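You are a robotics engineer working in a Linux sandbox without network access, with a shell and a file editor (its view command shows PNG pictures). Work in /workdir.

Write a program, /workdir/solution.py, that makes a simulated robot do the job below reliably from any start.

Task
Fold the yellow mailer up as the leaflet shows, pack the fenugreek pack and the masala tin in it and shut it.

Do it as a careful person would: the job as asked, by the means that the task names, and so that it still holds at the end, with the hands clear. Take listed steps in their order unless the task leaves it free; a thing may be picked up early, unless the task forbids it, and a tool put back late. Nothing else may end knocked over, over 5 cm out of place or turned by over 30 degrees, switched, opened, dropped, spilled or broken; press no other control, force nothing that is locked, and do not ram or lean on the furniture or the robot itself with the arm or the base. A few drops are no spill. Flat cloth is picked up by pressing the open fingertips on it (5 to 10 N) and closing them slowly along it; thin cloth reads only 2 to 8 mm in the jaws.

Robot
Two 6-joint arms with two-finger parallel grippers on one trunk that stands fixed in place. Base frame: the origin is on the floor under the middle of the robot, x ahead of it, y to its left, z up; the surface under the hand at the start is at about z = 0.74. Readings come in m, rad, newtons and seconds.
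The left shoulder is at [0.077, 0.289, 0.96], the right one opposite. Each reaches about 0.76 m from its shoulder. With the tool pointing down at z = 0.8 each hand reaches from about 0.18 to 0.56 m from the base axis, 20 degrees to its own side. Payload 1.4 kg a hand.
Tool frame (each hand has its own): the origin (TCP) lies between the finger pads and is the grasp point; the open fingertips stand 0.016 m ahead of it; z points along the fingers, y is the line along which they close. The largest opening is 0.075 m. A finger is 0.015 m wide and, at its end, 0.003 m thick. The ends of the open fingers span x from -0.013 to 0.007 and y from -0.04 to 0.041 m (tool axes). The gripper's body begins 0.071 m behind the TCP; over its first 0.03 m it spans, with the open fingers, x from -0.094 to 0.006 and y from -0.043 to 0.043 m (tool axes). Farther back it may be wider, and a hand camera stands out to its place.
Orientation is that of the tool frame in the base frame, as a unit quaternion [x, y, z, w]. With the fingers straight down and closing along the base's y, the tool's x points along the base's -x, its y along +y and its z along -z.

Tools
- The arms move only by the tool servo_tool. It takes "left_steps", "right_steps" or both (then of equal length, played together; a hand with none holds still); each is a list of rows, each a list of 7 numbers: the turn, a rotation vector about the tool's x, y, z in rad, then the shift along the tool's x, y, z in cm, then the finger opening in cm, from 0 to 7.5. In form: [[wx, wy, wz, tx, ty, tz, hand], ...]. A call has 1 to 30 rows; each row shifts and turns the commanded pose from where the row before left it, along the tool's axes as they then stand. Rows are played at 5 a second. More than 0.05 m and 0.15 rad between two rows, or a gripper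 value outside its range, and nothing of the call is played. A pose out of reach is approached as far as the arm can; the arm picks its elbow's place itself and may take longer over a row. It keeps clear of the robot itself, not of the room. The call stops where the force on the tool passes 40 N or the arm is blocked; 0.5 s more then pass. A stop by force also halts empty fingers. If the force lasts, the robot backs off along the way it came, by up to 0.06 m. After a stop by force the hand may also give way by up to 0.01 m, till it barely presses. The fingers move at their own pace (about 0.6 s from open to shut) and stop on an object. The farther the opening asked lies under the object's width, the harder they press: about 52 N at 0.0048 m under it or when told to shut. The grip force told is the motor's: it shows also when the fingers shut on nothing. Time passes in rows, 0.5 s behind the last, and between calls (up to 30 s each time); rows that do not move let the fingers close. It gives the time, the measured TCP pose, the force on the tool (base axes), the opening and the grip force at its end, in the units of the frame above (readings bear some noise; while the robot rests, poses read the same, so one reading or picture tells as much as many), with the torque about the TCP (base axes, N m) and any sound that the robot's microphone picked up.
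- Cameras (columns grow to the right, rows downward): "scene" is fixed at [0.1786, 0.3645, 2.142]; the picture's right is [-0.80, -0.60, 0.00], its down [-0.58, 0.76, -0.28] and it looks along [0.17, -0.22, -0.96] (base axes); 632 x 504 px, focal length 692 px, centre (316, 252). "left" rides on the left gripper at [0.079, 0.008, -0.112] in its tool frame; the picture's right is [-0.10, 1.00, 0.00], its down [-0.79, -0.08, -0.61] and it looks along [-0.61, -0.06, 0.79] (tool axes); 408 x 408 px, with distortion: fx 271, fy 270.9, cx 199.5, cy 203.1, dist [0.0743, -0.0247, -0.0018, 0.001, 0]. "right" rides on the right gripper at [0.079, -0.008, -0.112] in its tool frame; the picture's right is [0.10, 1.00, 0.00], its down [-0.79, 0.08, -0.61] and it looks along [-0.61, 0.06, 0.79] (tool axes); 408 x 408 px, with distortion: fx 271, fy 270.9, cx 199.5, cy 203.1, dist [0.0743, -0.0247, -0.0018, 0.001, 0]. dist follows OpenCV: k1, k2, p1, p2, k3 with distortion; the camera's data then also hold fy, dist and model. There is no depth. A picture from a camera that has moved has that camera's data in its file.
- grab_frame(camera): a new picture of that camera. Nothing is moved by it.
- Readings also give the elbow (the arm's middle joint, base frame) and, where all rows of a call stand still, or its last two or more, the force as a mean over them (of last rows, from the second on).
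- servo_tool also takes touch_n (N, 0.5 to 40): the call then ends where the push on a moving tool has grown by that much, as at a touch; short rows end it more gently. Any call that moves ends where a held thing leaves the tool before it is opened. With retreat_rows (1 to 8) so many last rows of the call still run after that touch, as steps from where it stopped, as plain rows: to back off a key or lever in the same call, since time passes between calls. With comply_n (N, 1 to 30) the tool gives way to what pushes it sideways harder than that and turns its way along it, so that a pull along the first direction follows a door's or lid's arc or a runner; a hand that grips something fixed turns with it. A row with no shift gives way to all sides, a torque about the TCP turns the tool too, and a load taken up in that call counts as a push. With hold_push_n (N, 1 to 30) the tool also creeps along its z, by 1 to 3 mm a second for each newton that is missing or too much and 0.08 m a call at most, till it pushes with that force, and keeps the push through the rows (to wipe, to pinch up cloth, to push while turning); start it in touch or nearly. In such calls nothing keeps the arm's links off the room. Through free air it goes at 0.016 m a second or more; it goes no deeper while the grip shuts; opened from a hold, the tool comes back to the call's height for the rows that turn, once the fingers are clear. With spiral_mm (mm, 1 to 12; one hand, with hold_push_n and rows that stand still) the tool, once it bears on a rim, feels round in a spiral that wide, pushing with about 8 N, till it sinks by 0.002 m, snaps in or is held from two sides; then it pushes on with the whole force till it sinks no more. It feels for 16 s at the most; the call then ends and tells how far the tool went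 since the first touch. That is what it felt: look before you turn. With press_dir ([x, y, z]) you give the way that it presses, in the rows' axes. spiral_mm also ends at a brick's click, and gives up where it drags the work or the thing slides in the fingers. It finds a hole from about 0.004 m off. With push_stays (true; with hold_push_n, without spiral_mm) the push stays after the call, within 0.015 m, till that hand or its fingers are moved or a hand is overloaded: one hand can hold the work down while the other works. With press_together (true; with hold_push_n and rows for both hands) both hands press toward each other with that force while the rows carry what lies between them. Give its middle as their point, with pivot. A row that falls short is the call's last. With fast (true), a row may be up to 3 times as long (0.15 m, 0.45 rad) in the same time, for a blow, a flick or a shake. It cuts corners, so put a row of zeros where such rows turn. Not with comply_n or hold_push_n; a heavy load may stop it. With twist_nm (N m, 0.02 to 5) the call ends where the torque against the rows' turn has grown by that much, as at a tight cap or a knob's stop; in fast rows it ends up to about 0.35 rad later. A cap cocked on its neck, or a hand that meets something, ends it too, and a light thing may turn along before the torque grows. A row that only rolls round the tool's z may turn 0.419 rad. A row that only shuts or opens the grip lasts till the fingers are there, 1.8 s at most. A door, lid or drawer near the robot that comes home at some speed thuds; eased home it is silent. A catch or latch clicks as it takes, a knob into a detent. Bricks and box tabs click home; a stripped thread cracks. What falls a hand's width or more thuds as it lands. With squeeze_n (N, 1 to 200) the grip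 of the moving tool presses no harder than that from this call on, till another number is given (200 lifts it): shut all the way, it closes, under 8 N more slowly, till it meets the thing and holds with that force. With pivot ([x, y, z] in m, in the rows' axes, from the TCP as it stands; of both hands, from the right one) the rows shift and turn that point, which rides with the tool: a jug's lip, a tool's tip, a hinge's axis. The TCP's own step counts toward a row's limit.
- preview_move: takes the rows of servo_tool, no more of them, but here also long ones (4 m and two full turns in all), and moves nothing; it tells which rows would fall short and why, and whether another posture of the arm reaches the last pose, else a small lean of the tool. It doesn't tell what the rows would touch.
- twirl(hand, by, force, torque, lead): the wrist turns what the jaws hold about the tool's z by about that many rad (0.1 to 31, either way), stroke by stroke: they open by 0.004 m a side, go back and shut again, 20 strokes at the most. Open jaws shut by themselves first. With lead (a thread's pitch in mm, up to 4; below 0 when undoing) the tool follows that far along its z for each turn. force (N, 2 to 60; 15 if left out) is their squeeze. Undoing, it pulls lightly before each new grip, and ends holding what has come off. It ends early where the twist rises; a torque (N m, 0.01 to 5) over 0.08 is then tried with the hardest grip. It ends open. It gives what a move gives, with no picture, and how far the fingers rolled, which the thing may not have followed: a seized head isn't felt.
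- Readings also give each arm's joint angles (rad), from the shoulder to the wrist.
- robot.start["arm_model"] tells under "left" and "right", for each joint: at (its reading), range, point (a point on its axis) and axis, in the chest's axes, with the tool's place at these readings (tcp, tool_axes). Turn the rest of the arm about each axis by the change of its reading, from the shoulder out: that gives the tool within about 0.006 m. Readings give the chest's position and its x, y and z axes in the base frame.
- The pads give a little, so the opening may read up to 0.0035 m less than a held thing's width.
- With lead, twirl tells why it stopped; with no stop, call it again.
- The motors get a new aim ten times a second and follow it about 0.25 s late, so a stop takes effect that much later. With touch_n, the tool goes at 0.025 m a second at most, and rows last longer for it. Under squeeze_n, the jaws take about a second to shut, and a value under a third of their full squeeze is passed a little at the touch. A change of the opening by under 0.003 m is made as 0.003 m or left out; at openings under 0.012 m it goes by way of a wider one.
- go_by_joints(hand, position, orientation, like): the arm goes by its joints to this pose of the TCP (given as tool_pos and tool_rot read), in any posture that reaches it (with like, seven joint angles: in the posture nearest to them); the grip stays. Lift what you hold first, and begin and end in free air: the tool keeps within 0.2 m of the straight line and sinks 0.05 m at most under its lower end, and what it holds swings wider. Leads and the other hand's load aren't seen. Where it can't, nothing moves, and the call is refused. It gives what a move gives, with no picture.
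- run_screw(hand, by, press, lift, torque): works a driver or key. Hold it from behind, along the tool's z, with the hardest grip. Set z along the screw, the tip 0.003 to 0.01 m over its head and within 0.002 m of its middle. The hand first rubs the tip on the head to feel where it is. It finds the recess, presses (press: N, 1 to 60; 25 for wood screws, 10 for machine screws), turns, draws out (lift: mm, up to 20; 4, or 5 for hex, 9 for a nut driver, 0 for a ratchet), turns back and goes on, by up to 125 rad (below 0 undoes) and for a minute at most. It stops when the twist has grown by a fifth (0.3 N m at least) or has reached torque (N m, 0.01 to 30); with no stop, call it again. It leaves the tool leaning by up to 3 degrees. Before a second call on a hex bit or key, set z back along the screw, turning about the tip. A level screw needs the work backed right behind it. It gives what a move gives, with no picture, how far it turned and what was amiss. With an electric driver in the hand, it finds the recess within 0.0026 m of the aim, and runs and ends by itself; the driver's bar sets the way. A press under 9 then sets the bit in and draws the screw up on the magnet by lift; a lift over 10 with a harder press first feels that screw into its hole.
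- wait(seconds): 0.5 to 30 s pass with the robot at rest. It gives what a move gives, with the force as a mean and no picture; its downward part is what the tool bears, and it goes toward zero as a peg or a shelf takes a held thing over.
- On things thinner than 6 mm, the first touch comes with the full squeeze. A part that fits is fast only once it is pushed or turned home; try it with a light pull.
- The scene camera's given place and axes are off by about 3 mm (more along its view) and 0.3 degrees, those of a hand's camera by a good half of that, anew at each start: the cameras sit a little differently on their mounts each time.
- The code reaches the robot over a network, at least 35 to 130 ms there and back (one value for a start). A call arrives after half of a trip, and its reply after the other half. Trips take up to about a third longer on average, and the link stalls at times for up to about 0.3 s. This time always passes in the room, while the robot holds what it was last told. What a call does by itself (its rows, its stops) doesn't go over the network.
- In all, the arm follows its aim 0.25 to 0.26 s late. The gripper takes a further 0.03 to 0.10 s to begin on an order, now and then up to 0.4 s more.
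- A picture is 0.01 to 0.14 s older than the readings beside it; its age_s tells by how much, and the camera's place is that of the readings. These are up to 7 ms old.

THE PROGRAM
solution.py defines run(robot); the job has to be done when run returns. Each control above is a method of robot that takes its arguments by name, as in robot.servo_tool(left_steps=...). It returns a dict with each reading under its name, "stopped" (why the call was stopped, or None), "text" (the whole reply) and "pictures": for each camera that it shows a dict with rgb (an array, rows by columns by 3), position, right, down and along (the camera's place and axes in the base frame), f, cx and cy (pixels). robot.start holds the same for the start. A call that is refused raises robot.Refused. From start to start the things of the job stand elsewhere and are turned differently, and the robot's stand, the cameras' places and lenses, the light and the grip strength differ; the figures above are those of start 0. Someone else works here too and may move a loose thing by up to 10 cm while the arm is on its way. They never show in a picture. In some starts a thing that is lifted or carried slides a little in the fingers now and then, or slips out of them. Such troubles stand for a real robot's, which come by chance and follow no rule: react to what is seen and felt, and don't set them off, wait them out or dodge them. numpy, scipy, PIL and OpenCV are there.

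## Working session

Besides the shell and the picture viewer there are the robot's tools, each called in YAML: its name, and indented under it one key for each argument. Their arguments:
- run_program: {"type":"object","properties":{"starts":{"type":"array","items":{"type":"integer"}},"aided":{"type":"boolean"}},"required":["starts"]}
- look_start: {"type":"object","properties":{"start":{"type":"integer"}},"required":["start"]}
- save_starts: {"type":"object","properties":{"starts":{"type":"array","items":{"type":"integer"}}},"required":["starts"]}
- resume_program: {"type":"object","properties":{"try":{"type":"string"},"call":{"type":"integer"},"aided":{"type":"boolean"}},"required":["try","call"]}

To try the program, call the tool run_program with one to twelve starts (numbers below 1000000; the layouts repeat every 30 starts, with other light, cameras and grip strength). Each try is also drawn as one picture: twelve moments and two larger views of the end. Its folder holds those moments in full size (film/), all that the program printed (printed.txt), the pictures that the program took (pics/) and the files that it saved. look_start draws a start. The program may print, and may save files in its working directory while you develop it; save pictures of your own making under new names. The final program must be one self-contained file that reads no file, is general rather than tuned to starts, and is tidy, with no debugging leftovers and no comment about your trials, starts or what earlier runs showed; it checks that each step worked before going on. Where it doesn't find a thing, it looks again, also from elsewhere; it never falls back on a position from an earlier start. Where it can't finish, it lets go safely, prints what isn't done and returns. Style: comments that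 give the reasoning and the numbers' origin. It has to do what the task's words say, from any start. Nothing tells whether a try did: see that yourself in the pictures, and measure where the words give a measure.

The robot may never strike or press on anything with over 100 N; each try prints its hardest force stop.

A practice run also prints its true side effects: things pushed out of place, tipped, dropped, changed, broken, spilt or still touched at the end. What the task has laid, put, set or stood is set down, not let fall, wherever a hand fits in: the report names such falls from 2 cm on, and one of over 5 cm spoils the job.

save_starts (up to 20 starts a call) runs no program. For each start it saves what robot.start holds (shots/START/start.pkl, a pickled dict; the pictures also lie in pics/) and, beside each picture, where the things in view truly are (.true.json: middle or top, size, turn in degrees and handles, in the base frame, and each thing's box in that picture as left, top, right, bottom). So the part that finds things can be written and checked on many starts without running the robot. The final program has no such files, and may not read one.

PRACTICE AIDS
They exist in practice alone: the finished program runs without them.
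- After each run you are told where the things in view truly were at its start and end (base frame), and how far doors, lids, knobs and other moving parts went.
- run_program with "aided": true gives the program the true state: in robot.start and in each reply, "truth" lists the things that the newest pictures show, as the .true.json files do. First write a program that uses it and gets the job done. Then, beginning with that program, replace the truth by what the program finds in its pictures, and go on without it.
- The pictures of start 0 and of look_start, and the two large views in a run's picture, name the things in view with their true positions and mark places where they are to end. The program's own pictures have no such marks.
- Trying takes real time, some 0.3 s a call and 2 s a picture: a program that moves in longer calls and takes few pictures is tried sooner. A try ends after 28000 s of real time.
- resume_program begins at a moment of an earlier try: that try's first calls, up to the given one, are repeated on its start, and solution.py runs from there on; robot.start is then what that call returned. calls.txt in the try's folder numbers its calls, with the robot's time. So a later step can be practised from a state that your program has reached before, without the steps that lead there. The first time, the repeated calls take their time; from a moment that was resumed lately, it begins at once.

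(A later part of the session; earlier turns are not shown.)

```bash
cd /workdir; ls; wc -l src/*.py dev/*.py; cat src/e_job.py
```

```text
__pycache__
dd.sh
dev
mk.sh
o.sh
pics
runs
shots
solution.py
src
start0
util.py
v
   300 src/a_geometry.py
   335 src/b_ways.py
   245 src/c_motion.py
   338 src/d_sight.py
   486 src/e_job.py
    39 dev/base0.py
    10 dev/brief.py
    19 dev/cal.py
    96 dev/card.py
   118 dev/d_aid.py
    17 dev/dry.py
    26 dev/e1.py
     9 dev/e2.py
    20 dev/e3.py
     5 dev/ed.py
    12 dev/f1.py
    43 dev/feas.py
    29 dev/fita.py
    30 dev/fitc.py
    24 dev/fitc2.py
    13 dev/fitc3.py
    14 dev/fitk.py
   140 dev/geo.py
    36 dev/kin0.py
    26 dev/lab.py
    14 dev/lay.py
    22 dev/maps.py
    19 dev/ov.py
    28 dev/prim.py
    67 dev/rig1.py
    93 dev/rig2.py
   110 dev/rig3.py
   159 dev/rig4.py
   170 dev/rig5.py
    23 dev/show.py
    14 dev/t.py
    11 dev/top.py
    59 dev/vis0.py
    17 dev/x.py
    17 dev/x_main.py
    63 dev/x_roll.py
     5 dev/z_run.py
  3321 total
# ---------------------------------------------------------------- the job
FRONT, BACK = 'front wall', 'back wall'
WINGS = ('left wing', 'right wing')
SIDEWAYS = [(s * a, b) for s in (-1, 1) for a in (35, 45, 55, 65, 75) for b in (-20, -10, 0, 10, 20, 30)]
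FLOOR_SPOTS = [(u, v, 0) for u in (-80, -40, 0, 40, 80) for v in (-30, 0, 25)]
WALL_SPOTS = [(u, v, 0) for u in (-158, 158) for v in (-25, 0, 20)]
PLACES = np.array([(x, y, yaw) for x in (*range(270, 320, 10), *range(320, 490, 20)) for y in range(-80, 410, 40) for yaw in range(-135, -50, 10)], float)
LID_SPOTS = [(side + ' wing', (s * 138, 200), (s * 130, 200)) for side, s in SIGN.items()] + [('flap', (u, 265)) for u in (-78, 78)]
PRESS = 24
HOME = np.array([400, 190, -113])


PERCHES = lattice((100, -520, 960), (460, 680, 1140), 60)


def aimed(eyes, target, roll):
    """Tool poses that put the camera at these places and the target into the free upper half of its picture."""
    along = unit(target - eyes)
    level = unit(np.cross(Z, along))
    axes = np.stack([np.cross(level, along), level, along], -1) @ spin(Z, np.radians(roll)) @ spin(Y, np.radians(17))
    return frame(axes, eyes) @ shift((-79, 0, 112))


class Job(Sight):
    def perch(self, hand, boxes, far=400, watch=None, shun=None):
        """Send a hand to wait beside the box, with its camera on it, out of the scene camera's way and clear of the
        postures that the other arm is to take."""
        points = np.vstack([moved(box, cloud(self.angles)[::20]) for box in boxes])
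        target, watch = moved(boxes[-1], (0, 45, 20)), points if watch is None else watch
        poses = np.vstack([aimed(PERCHES, target, roll) for roll in (-40, 0, 40, 140, 180, 220)])
        q, margin = hand.roughly(poses)
        good = (margin > 0.15) & (trunk_gap(poses) > 25)
        poses, q = poses[good], q[good]
        hull, links = moved(poses, HULL), bones(forward(hand.side, q)[1])
        near = cKDTree(points).query(hull[:, ::3])[0].min(-1)
        arm = np.concatenate([links[:, 3:], moved(poses, BLOCKS.mean(1)), poses[:, None, :3, 3]], 1) - self.eye
        aside = np.sqrt(np.maximum((arm ** 2).sum(-1)[..., None] - (arm @ unit(watch - self.eye).T) ** 2, 0)).min(1)
        sight = moved(poses, (79, 0, -112)) - target
        cost = 12 * (aside < 65).mean(1) + abs(np.linalg.norm(sight, axis=1) - far) / 80 + abs(unit(sight)[:, 2] - 0.62) * 4 \
            + np.maximum(150 - near, 0) / 25 + joint_distance(q, hand.goal) / 600 \
            + np.maximum((poses[:, 1, 3] - target[1]) * SIGN[hand.side] + 100, 0) / 10 \
            + 99 * ((self.ground.above(hull).min(-1) < 30) | (hull[..., 2].min(-1) < TABLE + 60) | (links[..., 1].min(-1) < -560))
        best = np.argsort(cost)[:300]
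        others = [self.hands[other(hand.side)].q, *([] if shun is None else shun)]
        gap = np.min([arms_gap(hand.side, q[best], one) for one in others], 0)
        best = best[(cost[best] + np.maximum(70 - gap, 0) / 5).argmin()]
        if joint_distance(q[best], hand.goal) > 30:
            self.travel(hand, poses[best], 75)

    def review(self):
        """Both hands aside, the one that lies on top first, and a look with all three cameras."""
        for hand in sorted(self.hands.values(), key=lambda hand: -hand.pose()[2, 3]):
            self.perch(hand, [self.box])
        self.survey()

    def get_bearings(self):
        """Find the blank and what stands around it, with both arms far out of the picture."""
        self.eye = camera_pose(self.robot.start['pictures']['scene'])[:3, 3]
        for wide in (False, True):
            if wide:
                for hand in sorted(self.hands.values(), key=lambda hand: -abs(hand.pose()[1, 3])):
                    self.perch(hand, [self.box], 560, flat(lattice((230, -420), (700, 520), 60)) + TABLE * Z)
            view = self.view('scene')
            self.box = lying(*find_blank(view)[1])
            self.ground = Ground(view, self.box, [find_item(view, name)[1] for name in ITEMS])
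        self.review()

    def plan(self, work, hold=None, drags=2):
        """Choose hand and ways.  Where the box lies badly for all of them, it is first drawn to a better place."""
        for attempt in range(drags + 1):
            best = choose(self.hands, self.box, self.ground, work, hold)
            if attempt == drags or (best and best[0] > work.merit.max() + (hold.merit.max() - 1.3 if hold else 0) + 0.5):
                break
            haul = self.better_place(work, hold, best[0] + 0.45 if best else -9)
            if haul is None:
                break
            self.drag(*haul)
        if best is None:
            raise Trouble('no way to get at it')
        note('plan %.2f %s room %.0f' % (best[0], best[1], work.room[best[2]]), hold and self.tell(hold.poses[best[3], 0]), self.tell(work.poses[best[2], 1]))
        _, side, i, j = best
        idle, q = self.hands[other(side)], self.hands[side].roughly(self.box @ work.poses[i])[0]
        if not hold and arms_gap(side, q, idle.q).min() < 50:
            self.perch(idle, [self.box], shun=q)
        return self.hands[side], i, j

    def better_place(self, work, hold, least):
        """(goal, hand, poses) of a haul to where the ways score better, or towards there; or None."""
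        standing, start = self.angle(FRONT) >= 36, place_of(self.box)
        held = {**self.angles, FRONT: max(self.angle(FRONT), 80)}
        ways = pinch_ways(FRONT, [self.angles, held], held) if standing else \
            hold_ways([self.angles] * 2, [(0, 0, 0), (-50, 0, 0.2), (50, 0, 0.2)])
        here = {side: ways.ranked(hand, self.box, self.ground, 0.08, 999) for side, hand in self.hands.items()}
        # A fingertip pressed on the floor cannot turn the blank.
        places = PLACES if standing else np.unique(PLACES * (1, 1, 0) + start * Z, axis=0)
        places = places[self.ground.bears(lying(*places.T), self.angles)]
        toll = sum(np.linalg.norm((places - to) * (1, 1, 3), axis=1) for to in (start, HOME)) / 500
        hope = [max(work.hope(hand, lying(*place), self.ground) for hand in self.hands.values()) for place in places] - toll
        best, worth = None, -9
        for i in np.argsort(-hope)[:20]:
            found = choose(self.hands, lying(*places[i]), self.ground, work, hold, 0.13)
            for share in (1, 0.7, 0.4) if found and found[0] > least else ():
                goal, value = start + (places[i] - start) * share, found[0] - toll[i] - 3 * (1 - share)
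                if value > worth and abs(goal - start).max() > 8 and (carrier := self.carrier(ways, here, goal)):
                    best, worth = (goal, *carrier), value
        return best

    def carrier(self, ways, here, goal):
        """The best (hand, poses) that can draw the box from where it lies to a goal, or None."""
        found, heading = [], unit(moved(inverse(self.box), lying(*goal)[:3, 3]))
        for side, hand in self.hands.items() if self.ground.bears(lying(*goal), self.angles) else ():
            there = {i: (score, q) for score, i, q in ways.ranked(hand, lying(*goal), self.ground, 0.08, 999)}
            # A pressed finger that points the way it goes digs in.
            found += [(score + there[i][0] - ways.press / 4 * max(ways.poses[i, 0, :3, 2] @ heading, 0), side, i)
                      for score, i, q in here[side] if i in there and abs(q - there[i][1]).max() < 2]
        return found and (self.hands[max(found)[1]], ways.poses[max(found)[2]])

    def drag(self, goal, hand, poses):
        """Draw the box over the table: by a wall that stands up, else by a fingertip pressed on its floor."""
        note('drag', place_of(self.box), goal)
        ends, pinned = np.array([self.box, lying(*goal)]), len(poses) == 1
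        self.perch(self.hands[other(hand.side)], ends, shun=hand.roughly(ends @ poses[-1])[0])
        self.brace(hand, poses, 12 if pinned else 0)
        steps = [inverse(self.box) @ lying(*p) for p in np.linspace(place_of(self.box), goal, 4)]
        force = 7 * unit(steps[-1][:3, 3]) - 12 * Z if pinned else NO_FORCE
        self.move(hand, [(step @ poses[-1], 0, force) for step in steps], step=16, swing=0.06)
        self.box = lying(*goal)
        self.unbrace(hand)
        self.review()

    def pinch(self, hand, near, held, force=NO_FORCE):
        self.move(hand, [near], step=15, hold=1)
        self.move(hand, [(near, 16), (held, 0, force)], step=5, hold=4, squeeze_n=40)
        if hand.width < 1:
            raise Trouble('the jaws shut on nothing')

    def let_go(self, hand, pose):
        self.move(hand, [(pose, 40)] * 4 + [pose @ shift(-45 * Z)], hold=0)

    def brace(self, hand, poses, press=None):
        """Take hold of the box: one pose pins it to the table, several grip its front wall."""
        self.holds[hand.side] = poses
        if len(poses) == 1:
            self.travel(hand, self.box @ shift(25 * Z) @ poses[0], 0)
            self.move(hand, [shift(8 * Z) @ poses[0], poses[0]], hold=1)
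            self.move(hand, [(poses[0], None, -part * (press or 16) * Z) for part in (0.3, 0.6, 1)])
        else:
            self.travel(hand, self.box @ poses[0], 44)
            self.look(hand)
            self.pinch(hand, poses[1], poses[2], -(10 if press is None else press) * Z)

    def unbrace(self, hand):
        poses, pose = self.holds.pop(hand.side), self.at(hand)
        if len(poses) == 1:
            self.move(hand, [(pose, None, -8 * Z), pose, shift(20 * Z) @ pose], hold=0)
        else:
            self.let_go(hand, poses[2])

    def engage(self, hand, bite):
        """Open jaws get a hold on flat card only while the outer finger is low enough to meet the edge and the inner
        one bears most of the press, which is so over some 2 degrees of tilt.  So they try, tilting up in steps."""
        tilts = bite.first + np.arange(-2.5, 6, 1.3)
        point = TIP + Y * bite.inward * bite.span / (4 if bite.first < 0 else 2)
        down = bite.pose(tilts[0], 4)
        self.move(hand, [bite.pose(tilts[0], 11)], step=20)
        self.settle(hand)
        self.move(hand, [down, (down, None, -3 * Z)], point, hold=1)
        self.move(hand, [(down, None, -PRESS * part * Z) for part in (0.5, 1)], point, hold=0)
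        tried = []
        for tilt in tilts:
            if tried:
                self.move(hand, [(bite.pose(tilt, 4), 75, -PRESS * Z)], point, hold=1)
            self.move(hand, [(bite.pose(tilt, 4), bite.span - 8, -PRESS * Z)], point, hold=3, squeeze_n=12)
            tried.append(hand.width)
            if hand.width > bite.span - 5.5:
                note(' engaged', np.array(tried), 'span %.1f' % bite.span)
                return tilt
        raise Trouble('the jaws found no edge %s' % np.array(tried))

    def lever(self, hand, bite, first, most, span):
        """The higher the panel comes, the harder it presses the inner finger down, and the harder the jaws may shut.
        Where the crease starts to give it goes slowly, since it resists the more the faster it is bent."""
        inner, widths = TIP + Y * bite.inward * span / 2, []
        for more, squeeze, swing in ((5, 14, 0.03), (13, 17, 0.03), (34, 20, 0.022), (90, 20, 0.045)):
            self.move(hand, [(bite.pose(min(first + more, most), 4, span), 44, -PRESS * Z)], inner, swing=swing, hold=0, squeeze_n=squeeze)
            widths.append(hand.width)
            if hand.width < 47:
                raise Trouble('the edge slipped %s' % np.array(widths))
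        note(' levered', most, np.array(widths))
        self.move(hand, [(bite.pose(most, 4, span), hand.width + 7, -10 * Z)], inner, hold=3)
        return inner

    def bite(self, name, places, width, touching, twice):
        tilts = {tilt: bite_ways(name, self.angles, places, width, touching, tilt) for tilt in (58, 50, 42)}
        self.plan(tilts[42])
        most = next((tilt for tilt in (58, 50) if (choose(self.hands, self.box, self.ground, tilts[tilt]) or [-9])[0] > 0.9), 42)
        hand, i, _ = self.plan(tilts[most], drags=0)
        bite = tilts[most].details[i]
        self.travel(hand, self.box @ bite.pose(bite.first, 28), bite.opening)
        self.look(hand)
        span = bite.span
        inner = self.lever(hand, bite, self.engage(hand, bite), most, span)
        if twice and bite.first < 0:
            # The edge stays some 25 mm up, so that a second stroke takes it that much deeper and further.
            self.move(hand, [(bite.pose(tilt, 4), 75, -10 * Z) for tilt in (most - 12, 8)], inner)
            span = width * cos(25) + 5
            self.move(hand, [(bite.pose(8, 4, span + 6), 44, -PRESS * Z)], inner, hold=4, squeeze_n=12)
            inner = self.lever(hand, bite, 8, most, span)
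        self.move(hand, [bite.pose(most, 4, span), bite.pose(most - 5, 6, span) @ shift(-14 * Z),
                         (bite.pose(0.6 * most, 45, span + 4), 75), bite.pose(10, 85)], inner)
        self.review()

    def fold(self, name, changes, entry, also, holds, dwell, back, press=0):
        """Pinch a panel and carry it through these changes of the creases, then part of the way back."""
        path = [dict(self.angles)] + [{**self.angles, **change} for change in changes]
        entry = {**self.angles, **entry}
        work = pinch_ways(name, path, entry, also)
        hold = holds and holds(path)
        hand, i, j = self.plan(work, hold)
        helper = self.hands[other(hand.side)]
        if hold:
            self.brace(helper, hold.poses[j])
        self.travel(hand, self.box @ work.poses[i, 0], 44)
        self.look(hand)
        self.pinch(hand, *work.poses[i, 1:3], -press * Z)
        parts = np.linspace(0, 1, 13)
        arc = [folded(between([entry] + path[1:], part))[INDEX[name]] @ work.details[i] for part in parts]
        self.move(hand, [(pose, 0, -press * Z) for pose in arc[1:]], step=14)
        self.wait(dwell)
        arc = [pose for pose, part in zip(arc, parts) if part >= back][::-1]
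        self.move(hand, [(pose, 0, -press / 2 * Z) for pose in arc])
        self.let_go(hand, arc[-1])
        if hold:
            self.unbrace(helper)
        self.review()

    def shove(self, hand, work, i, path, dwell, spring):
        """Push the card along a path, let the crease set, and follow it back as far as it springs."""
        self.travel(hand, self.box @ work.poses[i, 0], 0)
        self.look(hand)
        self.move(hand, [work.poses[i, 1]], step=15, hold=0)
        span = max(goal - path[0].get(name, 0) for name, goal in path[-1].items())
        parts = np.linspace(0, 1, int(span / 8) + 2)
        arc = [pushing(path, *work.details[i], part) for part in parts]
        self.move(hand, arc, step=14)
        self.wait(dwell)
        back = [pose for pose, part in zip(arc, parts) if (1 - part) * span < spring + 15][::-1]
        self.move(hand, back + [back[-1] @ shift(-45 * Z)], hold=0)

    def push(self, changes, spots, holds, dwell, touching=(), spring=65, sways=((0, 0),), leans=LEANS):
        path = [dict(self.angles)] + [{**self.angles, **change} for change in changes]
        work, hold = push_ways(path, spots, touching, sways, leans), holds(path)
        hand, i, j = self.plan(work, hold)
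        holder = self.hands[other(hand.side)]
        self.brace(holder, hold.poses[j])
        self.shove(hand, work, i, path, dwell, spring)
        self.unbrace(holder)
        self.review()

    def ear(self, side, wall):
        s, name, up = SIGN[side], f'{side} {wall.split()[0]} ear', self.angles[wall]
        start = self.angles.get(name, 0)
        changes = [{name: start + (142 - start) * part, wall: up + give} for part, give in ((.25, 4), (.5, 1), (.75, -4), (1, -8))]
        if wall == FRONT:
            spots, sways = [(name, (s * 143, -84), (s * 138, -84))], [(0, 0), (-25 * s, 0)]
        else:
            spots, sways = [(name, (s * 147, 98), (s * 143, 98))], [(-30 * s, -25), (-50 * s, -20)]
        self.push(changes, spots, pins(FLOOR_SPOTS + [(-s * 125, v, 0.5) for v in (-20, 10)]), 8, (), 60, sways)

    def beside(self, hand, ways):
        """The best way for a hand while the other one stays where it is."""
        for _, i, q in ways.ranked(hand, self.box, self.ground, 0.08):
            if arms_gap(hand.side, q, self.hands[other(hand.side)].q).min() > 15:
                return i
        raise Trouble('no way past the other arm')

    def raise_side(self, side):
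        """The box is lifted by its front wall, so that a fingertip gets under the flat side wall and can push it up."""
        work = roll_ways(side, {**self.angles, FRONT: 87}, 4)
        hold = grip_ways([self.angles] + [stage[0] for stage in work.stages[2:]])
        hand, i, j = self.plan(work, hold)
        holder, roll, grip = self.hands[other(hand.side)], work.details[i], hold.poses[j, 2]
        self.brace(holder, hold.poses[j])
        self.angles[FRONT] = 87
        self.travel(hand, self.box @ work.poses[i, 0], 0)
        self.look(hand)
        if roll.flat:
            self.move(holder, [shift(34 * Z) @ grip], step=8, hold=0)
            self.move(hand, [work.poses[i, 0] @ shift(35 * Z)], step=15, hold=1)
            self.settle(hand)
            self.move(hand, [work.poses[i, 1]], step=10)
            self.move(holder, [grip, (grip, None, -10 * Z)], step=6, hold=0)
        self.move(hand, [roll.at(step)[:2] for step in np.linspace(0, 3, 13)], step=14)
        self.wait(4)
        back = [roll.at(step)[0] for step in np.linspace(3, 1, 5)]
        self.move(hand, back + [back[-1] @ shift(-45 * Z)], hold=0)
        self.unbrace(holder)
        self.review()

    def roll(self, side):
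        work = roll_ways(side, {**self.angles, FRONT: 87, BACK: 84}, len(Roll.KEYS))
        hold = grip_ways([self.angles] + [stage[0] for stage in work.stages[2:]])
        hand, i, j = self.plan(work, hold)
        holder, roll = self.hands[other(hand.side)], work.details[i]
        self.brace(holder, hold.poses[j])
        self.angles[FRONT] = 87
        if self.angle(BACK) < 82:
            path = [dict(self.angles), {**self.angles, BACK: 104}]
            nudges = push_ways(path, LID_SPOTS, (BACK, 'lid'), leans=SIDEWAYS)
            self.shove(hand, nudges, self.beside(hand, nudges), path, 5, 20)
            self.angles[BACK] = 84
        self.travel(hand, self.box @ work.poses[i, 0], 0)
        self.look(hand)
        last = len(roll.keys) - 1
        self.move(hand, [roll.at(step)[:2] for step in np.arange(0, 3.1, 0.25)], step=12, hold=0, squeeze_n=200)
        for key in range(3, last):
            with suppress(Slip):
                self.move(hand, [roll.at(key + part)[:2] for part in (0.25, 0.5, 0.75, 1)], step=12, hold=1, squeeze_n=30)
        end = roll.at(last)[0]
        with suppress(Slip):
            self.move(hand, [(end, 0)], hold=6, squeeze_n=30)
            self.move(hand, [(end, 0, -12 * Z)], hold=3, squeeze_n=45)
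        self.move(hand, [(end, hand.width + 20)] * 4 + [end @ shift(-75 * Z)], hold=0, squeeze_n=200)
        self.unbrace(holder)
        self.review()

    def picks(self, hand, item, size):
        """For each grip, the tool pose with the least roll that takes the item where it lies, or None."""
        found, card = [], moved(self.box, cloud(self.angles))
        for lean, flip in GRIPS:
            poses = np.array([item @ side_grip(size, lean, roll, flip) for roll in (0, 5, -5, 10, -10)])
            stops = np.stack([poses, shift(60 * Z) @ poses], 1)
            good = (hand.roughly(stops)[1].min(1) > 0.12) & (trunk_gap(stops).min(1) > 15) \
                & (self.ground.above(moved(poses, CORNERS)).min(1) > 0) & (body_gap(moved(inverse(poses), card)).min(1) > 12)
            found.append(poses[good.argmax()] if good.any() else None)
        return found

    def pack(self, name, rest):
        size = ITEMS[name][0]
        work, item = place_ways(self.angles, size, rest), self.find(name)
        work.barred = {side: np.array([pose is None for pose in self.picks(hand, item, size)])[work.details]
                       for side, hand in self.hands.items()}
        hand, i, _ = self.plan(work)
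        for _ in range(4):
            pose = self.picks(hand, item, size)[work.details[i]]
            if pose is None:
                raise Trouble(f'the {name} is out of reach')
            self.travel(hand, shift(60 * Z) @ pose, 75)
            item, before = self.find(name, hand, item), item
            if np.linalg.norm(item[:3, 3] - before[:3, 3]) < 25:
                break
        pose = inverse(self.box) @ item @ inverse(before) @ pose
        self.move(hand, [shift(25 * Z) @ pose], step=20)
        self.settle(hand)
        self.move(hand, [pose], step=10)
        self.move(hand, [(pose, size[1] - 10)], hold=6, squeeze_n=9)
        note(' holds %.1f' % hand.width)
        hand.load = moved(inverse(side_grip(size, GRIPS[work.details[i]][0], 0, GRIPS[work.details[i]][1])),
                          lattice((-size[0] / 2, -size[1] / 2, 0), (size[0] / 2, size[1] / 2, size[2]), 20))
        try:
            self.move(hand, [shift(60 * Z) @ pose], step=15, squeeze_n=9)
            if abs(hand.width - size[1]) > 6:
                raise Trouble(f'the {name} is not in the jaws')
            self.travel(hand, self.box @ work.poses[i, 0], size[1] - 10, 0.6, 9)
            self.look(hand)
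            self.move(hand, [work.poses[i, 0]], squeeze_n=9)
            self.settle(hand)
            down = work.poses[i, 2]
            self.move(hand, [shift(8 * Z) @ down], step=12, hold=1, squeeze_n=9)
            self.move(hand, [down, (down, None, -3 * Z)], step=4, squeeze_n=9)
        finally:
            hand.load = hand.load[:0]
        self.move(hand, [(down, size[1] + 8)] * 3 + [work.poses[i, 0]], hold=0, squeeze_n=200)
        self.review()

    def angle(self, *names):
        return sum(self.angles.get(name, 0) for name in names)

    def work_off(self, *steps):
        """Steps are (what, due, act, tries).  The first that is due is done, till the pictures show none due.  One that
        has just failed waits for the others, which may get the box into a better place."""
        tried, failed = dict.fromkeys([step[0] for step in steps], 0), set()
        while due := [step for step in steps if step[1]()]:
            left = [step for step in due if tried[step[0]] < step[3]]
            if not left:
                raise Trouble(due[0][0])
            what, _, act, _ = min(left, key=lambda step: step[0] in failed)
            note('--', what, tried[what])
            tried[what] += 1
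            try:
                self.attempt(what, act, tried[what] - 1)
                failed.clear()
            except Trouble as trouble:
                note('TROUBLE', trouble)
                failed.add(what)
                self.back_off()

    def attempt(self, what, act, count):
        act(count)

    def back_off(self):
        """Both hands let go and draw back along their fingers."""
        for hand in sorted(self.hands.values(), key=lambda hand: hand.side in self.holds):
            if np.linalg.norm(self.at(hand)[:2, 3]) < 290:
                hand.restart()
                pose, opening = self.at(hand), 0 if hand.width < 1 else min(75, hand.width + 25)
                try:
                    self.move(hand, [(pose, opening)] * 4 + [pose @ shift(-45 * Z)], hold=0, squeeze_n=200)
                except Trouble:
                    pass
        self.holds.clear()
        self.review()

    def lift_lid(self, to, bend, holds, dwell):
        """The lid's own crease gives elastically under the push, by bend in the end."""
        self.push([{BACK: (self.angle(BACK) + to) / 2, 'lid': 0.7 * bend}, {BACK: to, 'lid': bend}], LID_SPOTS, pins(holds), dwell,
                  (BACK, 'lid'), 0.45 * to, [(0, 0), (0, -20), (0, -40)], SIDEWAYS)

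    def raise_walls(self):
        angle = self.angle
        self.work_off(
            ('back wall not lifted', lambda: angle(BACK) < 15,
             lambda _: self.bite(BACK, (-113, 113), 59.5, (BACK, 'lid', 'left back ear', 'right back ear', *WINGS), False), 8),
            ('lid not lifted', lambda: 15 <= angle(BACK) < 38, lambda _: self.lift_lid(95, 8, FLOOR_SPOTS, 1), 3))
        self.work_off(
            ('front wall not lifted', lambda: angle(FRONT) < 36, lambda _: self.bite(FRONT, (-60, -35, 35, 60), 63, (FRONT,), True), 10),
            ('front wall not up', lambda: 36 <= angle(FRONT) < 76, lambda attempt: self.fold(
                FRONT, [{FRONT: 140 + 2 * attempt}], {FRONT: max(80, angle(FRONT))}, (), None, 15, 0.1, 8), 3))
        self.work_off(('back wall not up', lambda: angle(BACK) < 81, lambda attempt: self.lift_lid(145 + 2 * attempt, 17, WALL_SPOTS, 20), 3))

    def fold_ears(self):
        def fold_in(side, wall):
            name = f'{side} {wall.split()[0]} ear'
            return f'{name} not in', lambda: self.angle(name) < 70, lambda _: self.ear(side, wall), 4

        self.work_off(*(fold_in(side, wall) for side in SIDES for wall in (FRONT, BACK)))

    def lock_sides(self):
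        def lift(side):
            return f'{side} wall not lifted', lambda: self.angle(side + ' outer wall') < 25, lambda _: self.raise_side(side), 3

        def lock(side):
            return f'{side} wall not locked', lambda: self.angle(side + ' wall top', side + ' inner wall') < 165, lambda _: self.roll(side), 2

        self.work_off(lift(RIGHT), lift(LEFT))
        self.work_off(lock(RIGHT), lock(LEFT))

    def fill(self):
        self.work_off((PACK + ' not packed', lambda: not self.packed(PACK), lambda _: self.pack(PACK, HALF), 3))
        self.work_off((TIN + ' not packed', lambda: not self.packed(TIN), lambda _: self.pack(TIN, HALF + 18), 3))

    def wing(self, side, to):
        s, name, lid = SIGN[side], side + ' wing', self.angle('lid')
        start = self.angle(name)
        changes = [{name: start + (to - start) * part, 'lid': lid + give} for part, give in ((.25, 8), (.5, 3), (.75, -4), (1, -9))]
        self.push(changes, [(name, (s * 130, 182), (s * 128, 182))], grip_ways, 12, (), 60, [(-30 * s, -25), (-50 * s, -20), (-45 * s, -45)])

    def tuck(self, to):
        start = self.angle('flap')
        changes = [{'flap': start + (to - start) * part, 'lid': give} for part, give in ((1 / 3, 8), (2 / 3, 0), (1, -15))]
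        self.push(changes, [('flap', (u, 284)) for u in (-40, 0, 40)], grip_ways, 12, (), 60, [(0, -25), (0, -45)])

    def fold_flaps(self):
        angle = self.angle

        def fold_in(side):
            return f'{side} wing not folded', lambda: angle(side + ' wing') < 84, lambda attempt: self.wing(side, 152 + 5 * attempt), 2

        self.work_off(fold_in(RIGHT), fold_in(LEFT))
        self.work_off(('flap not bent', lambda: angle('flap') < 42, lambda _: self.fold('flap', [{'flap': 96}], {}, (), grip_ways, 8, 0.55), 2))
        self.work_off(('flap not folded', lambda: angle('flap') < 90, lambda attempt: self.tuck(158 + 5 * attempt), 2))

    def shut(self):
        path = [dict(self.angles), {**self.angles, BACK: 90, 'lid': 90}]
        work = push_ways(path, [('lid', (0, 226))], ('flap',), [(0, 0), (0, -20)])
        hand, i, _ = self.plan(work)
        self.travel(hand, self.box @ work.poses[i, 0], 0)
        self.look(hand)
        self.move(hand, [work.poses[i, 1]], step=15, hold=0)
        for part in np.linspace(0, 0.9, 10):
            self.move(hand, [pushing(path, *work.details[i], part + more) for more in (0.05, 0.1)], step=10, hold=1)
        end = pushing(path, *work.details[i], 1)
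        self.move(hand, [(end, 0, -12 * Z)], hold=4)
        self.wait(5)
        self.move(hand, [end, shift(60 * Z) @ end], step=10)
        self.review()
```

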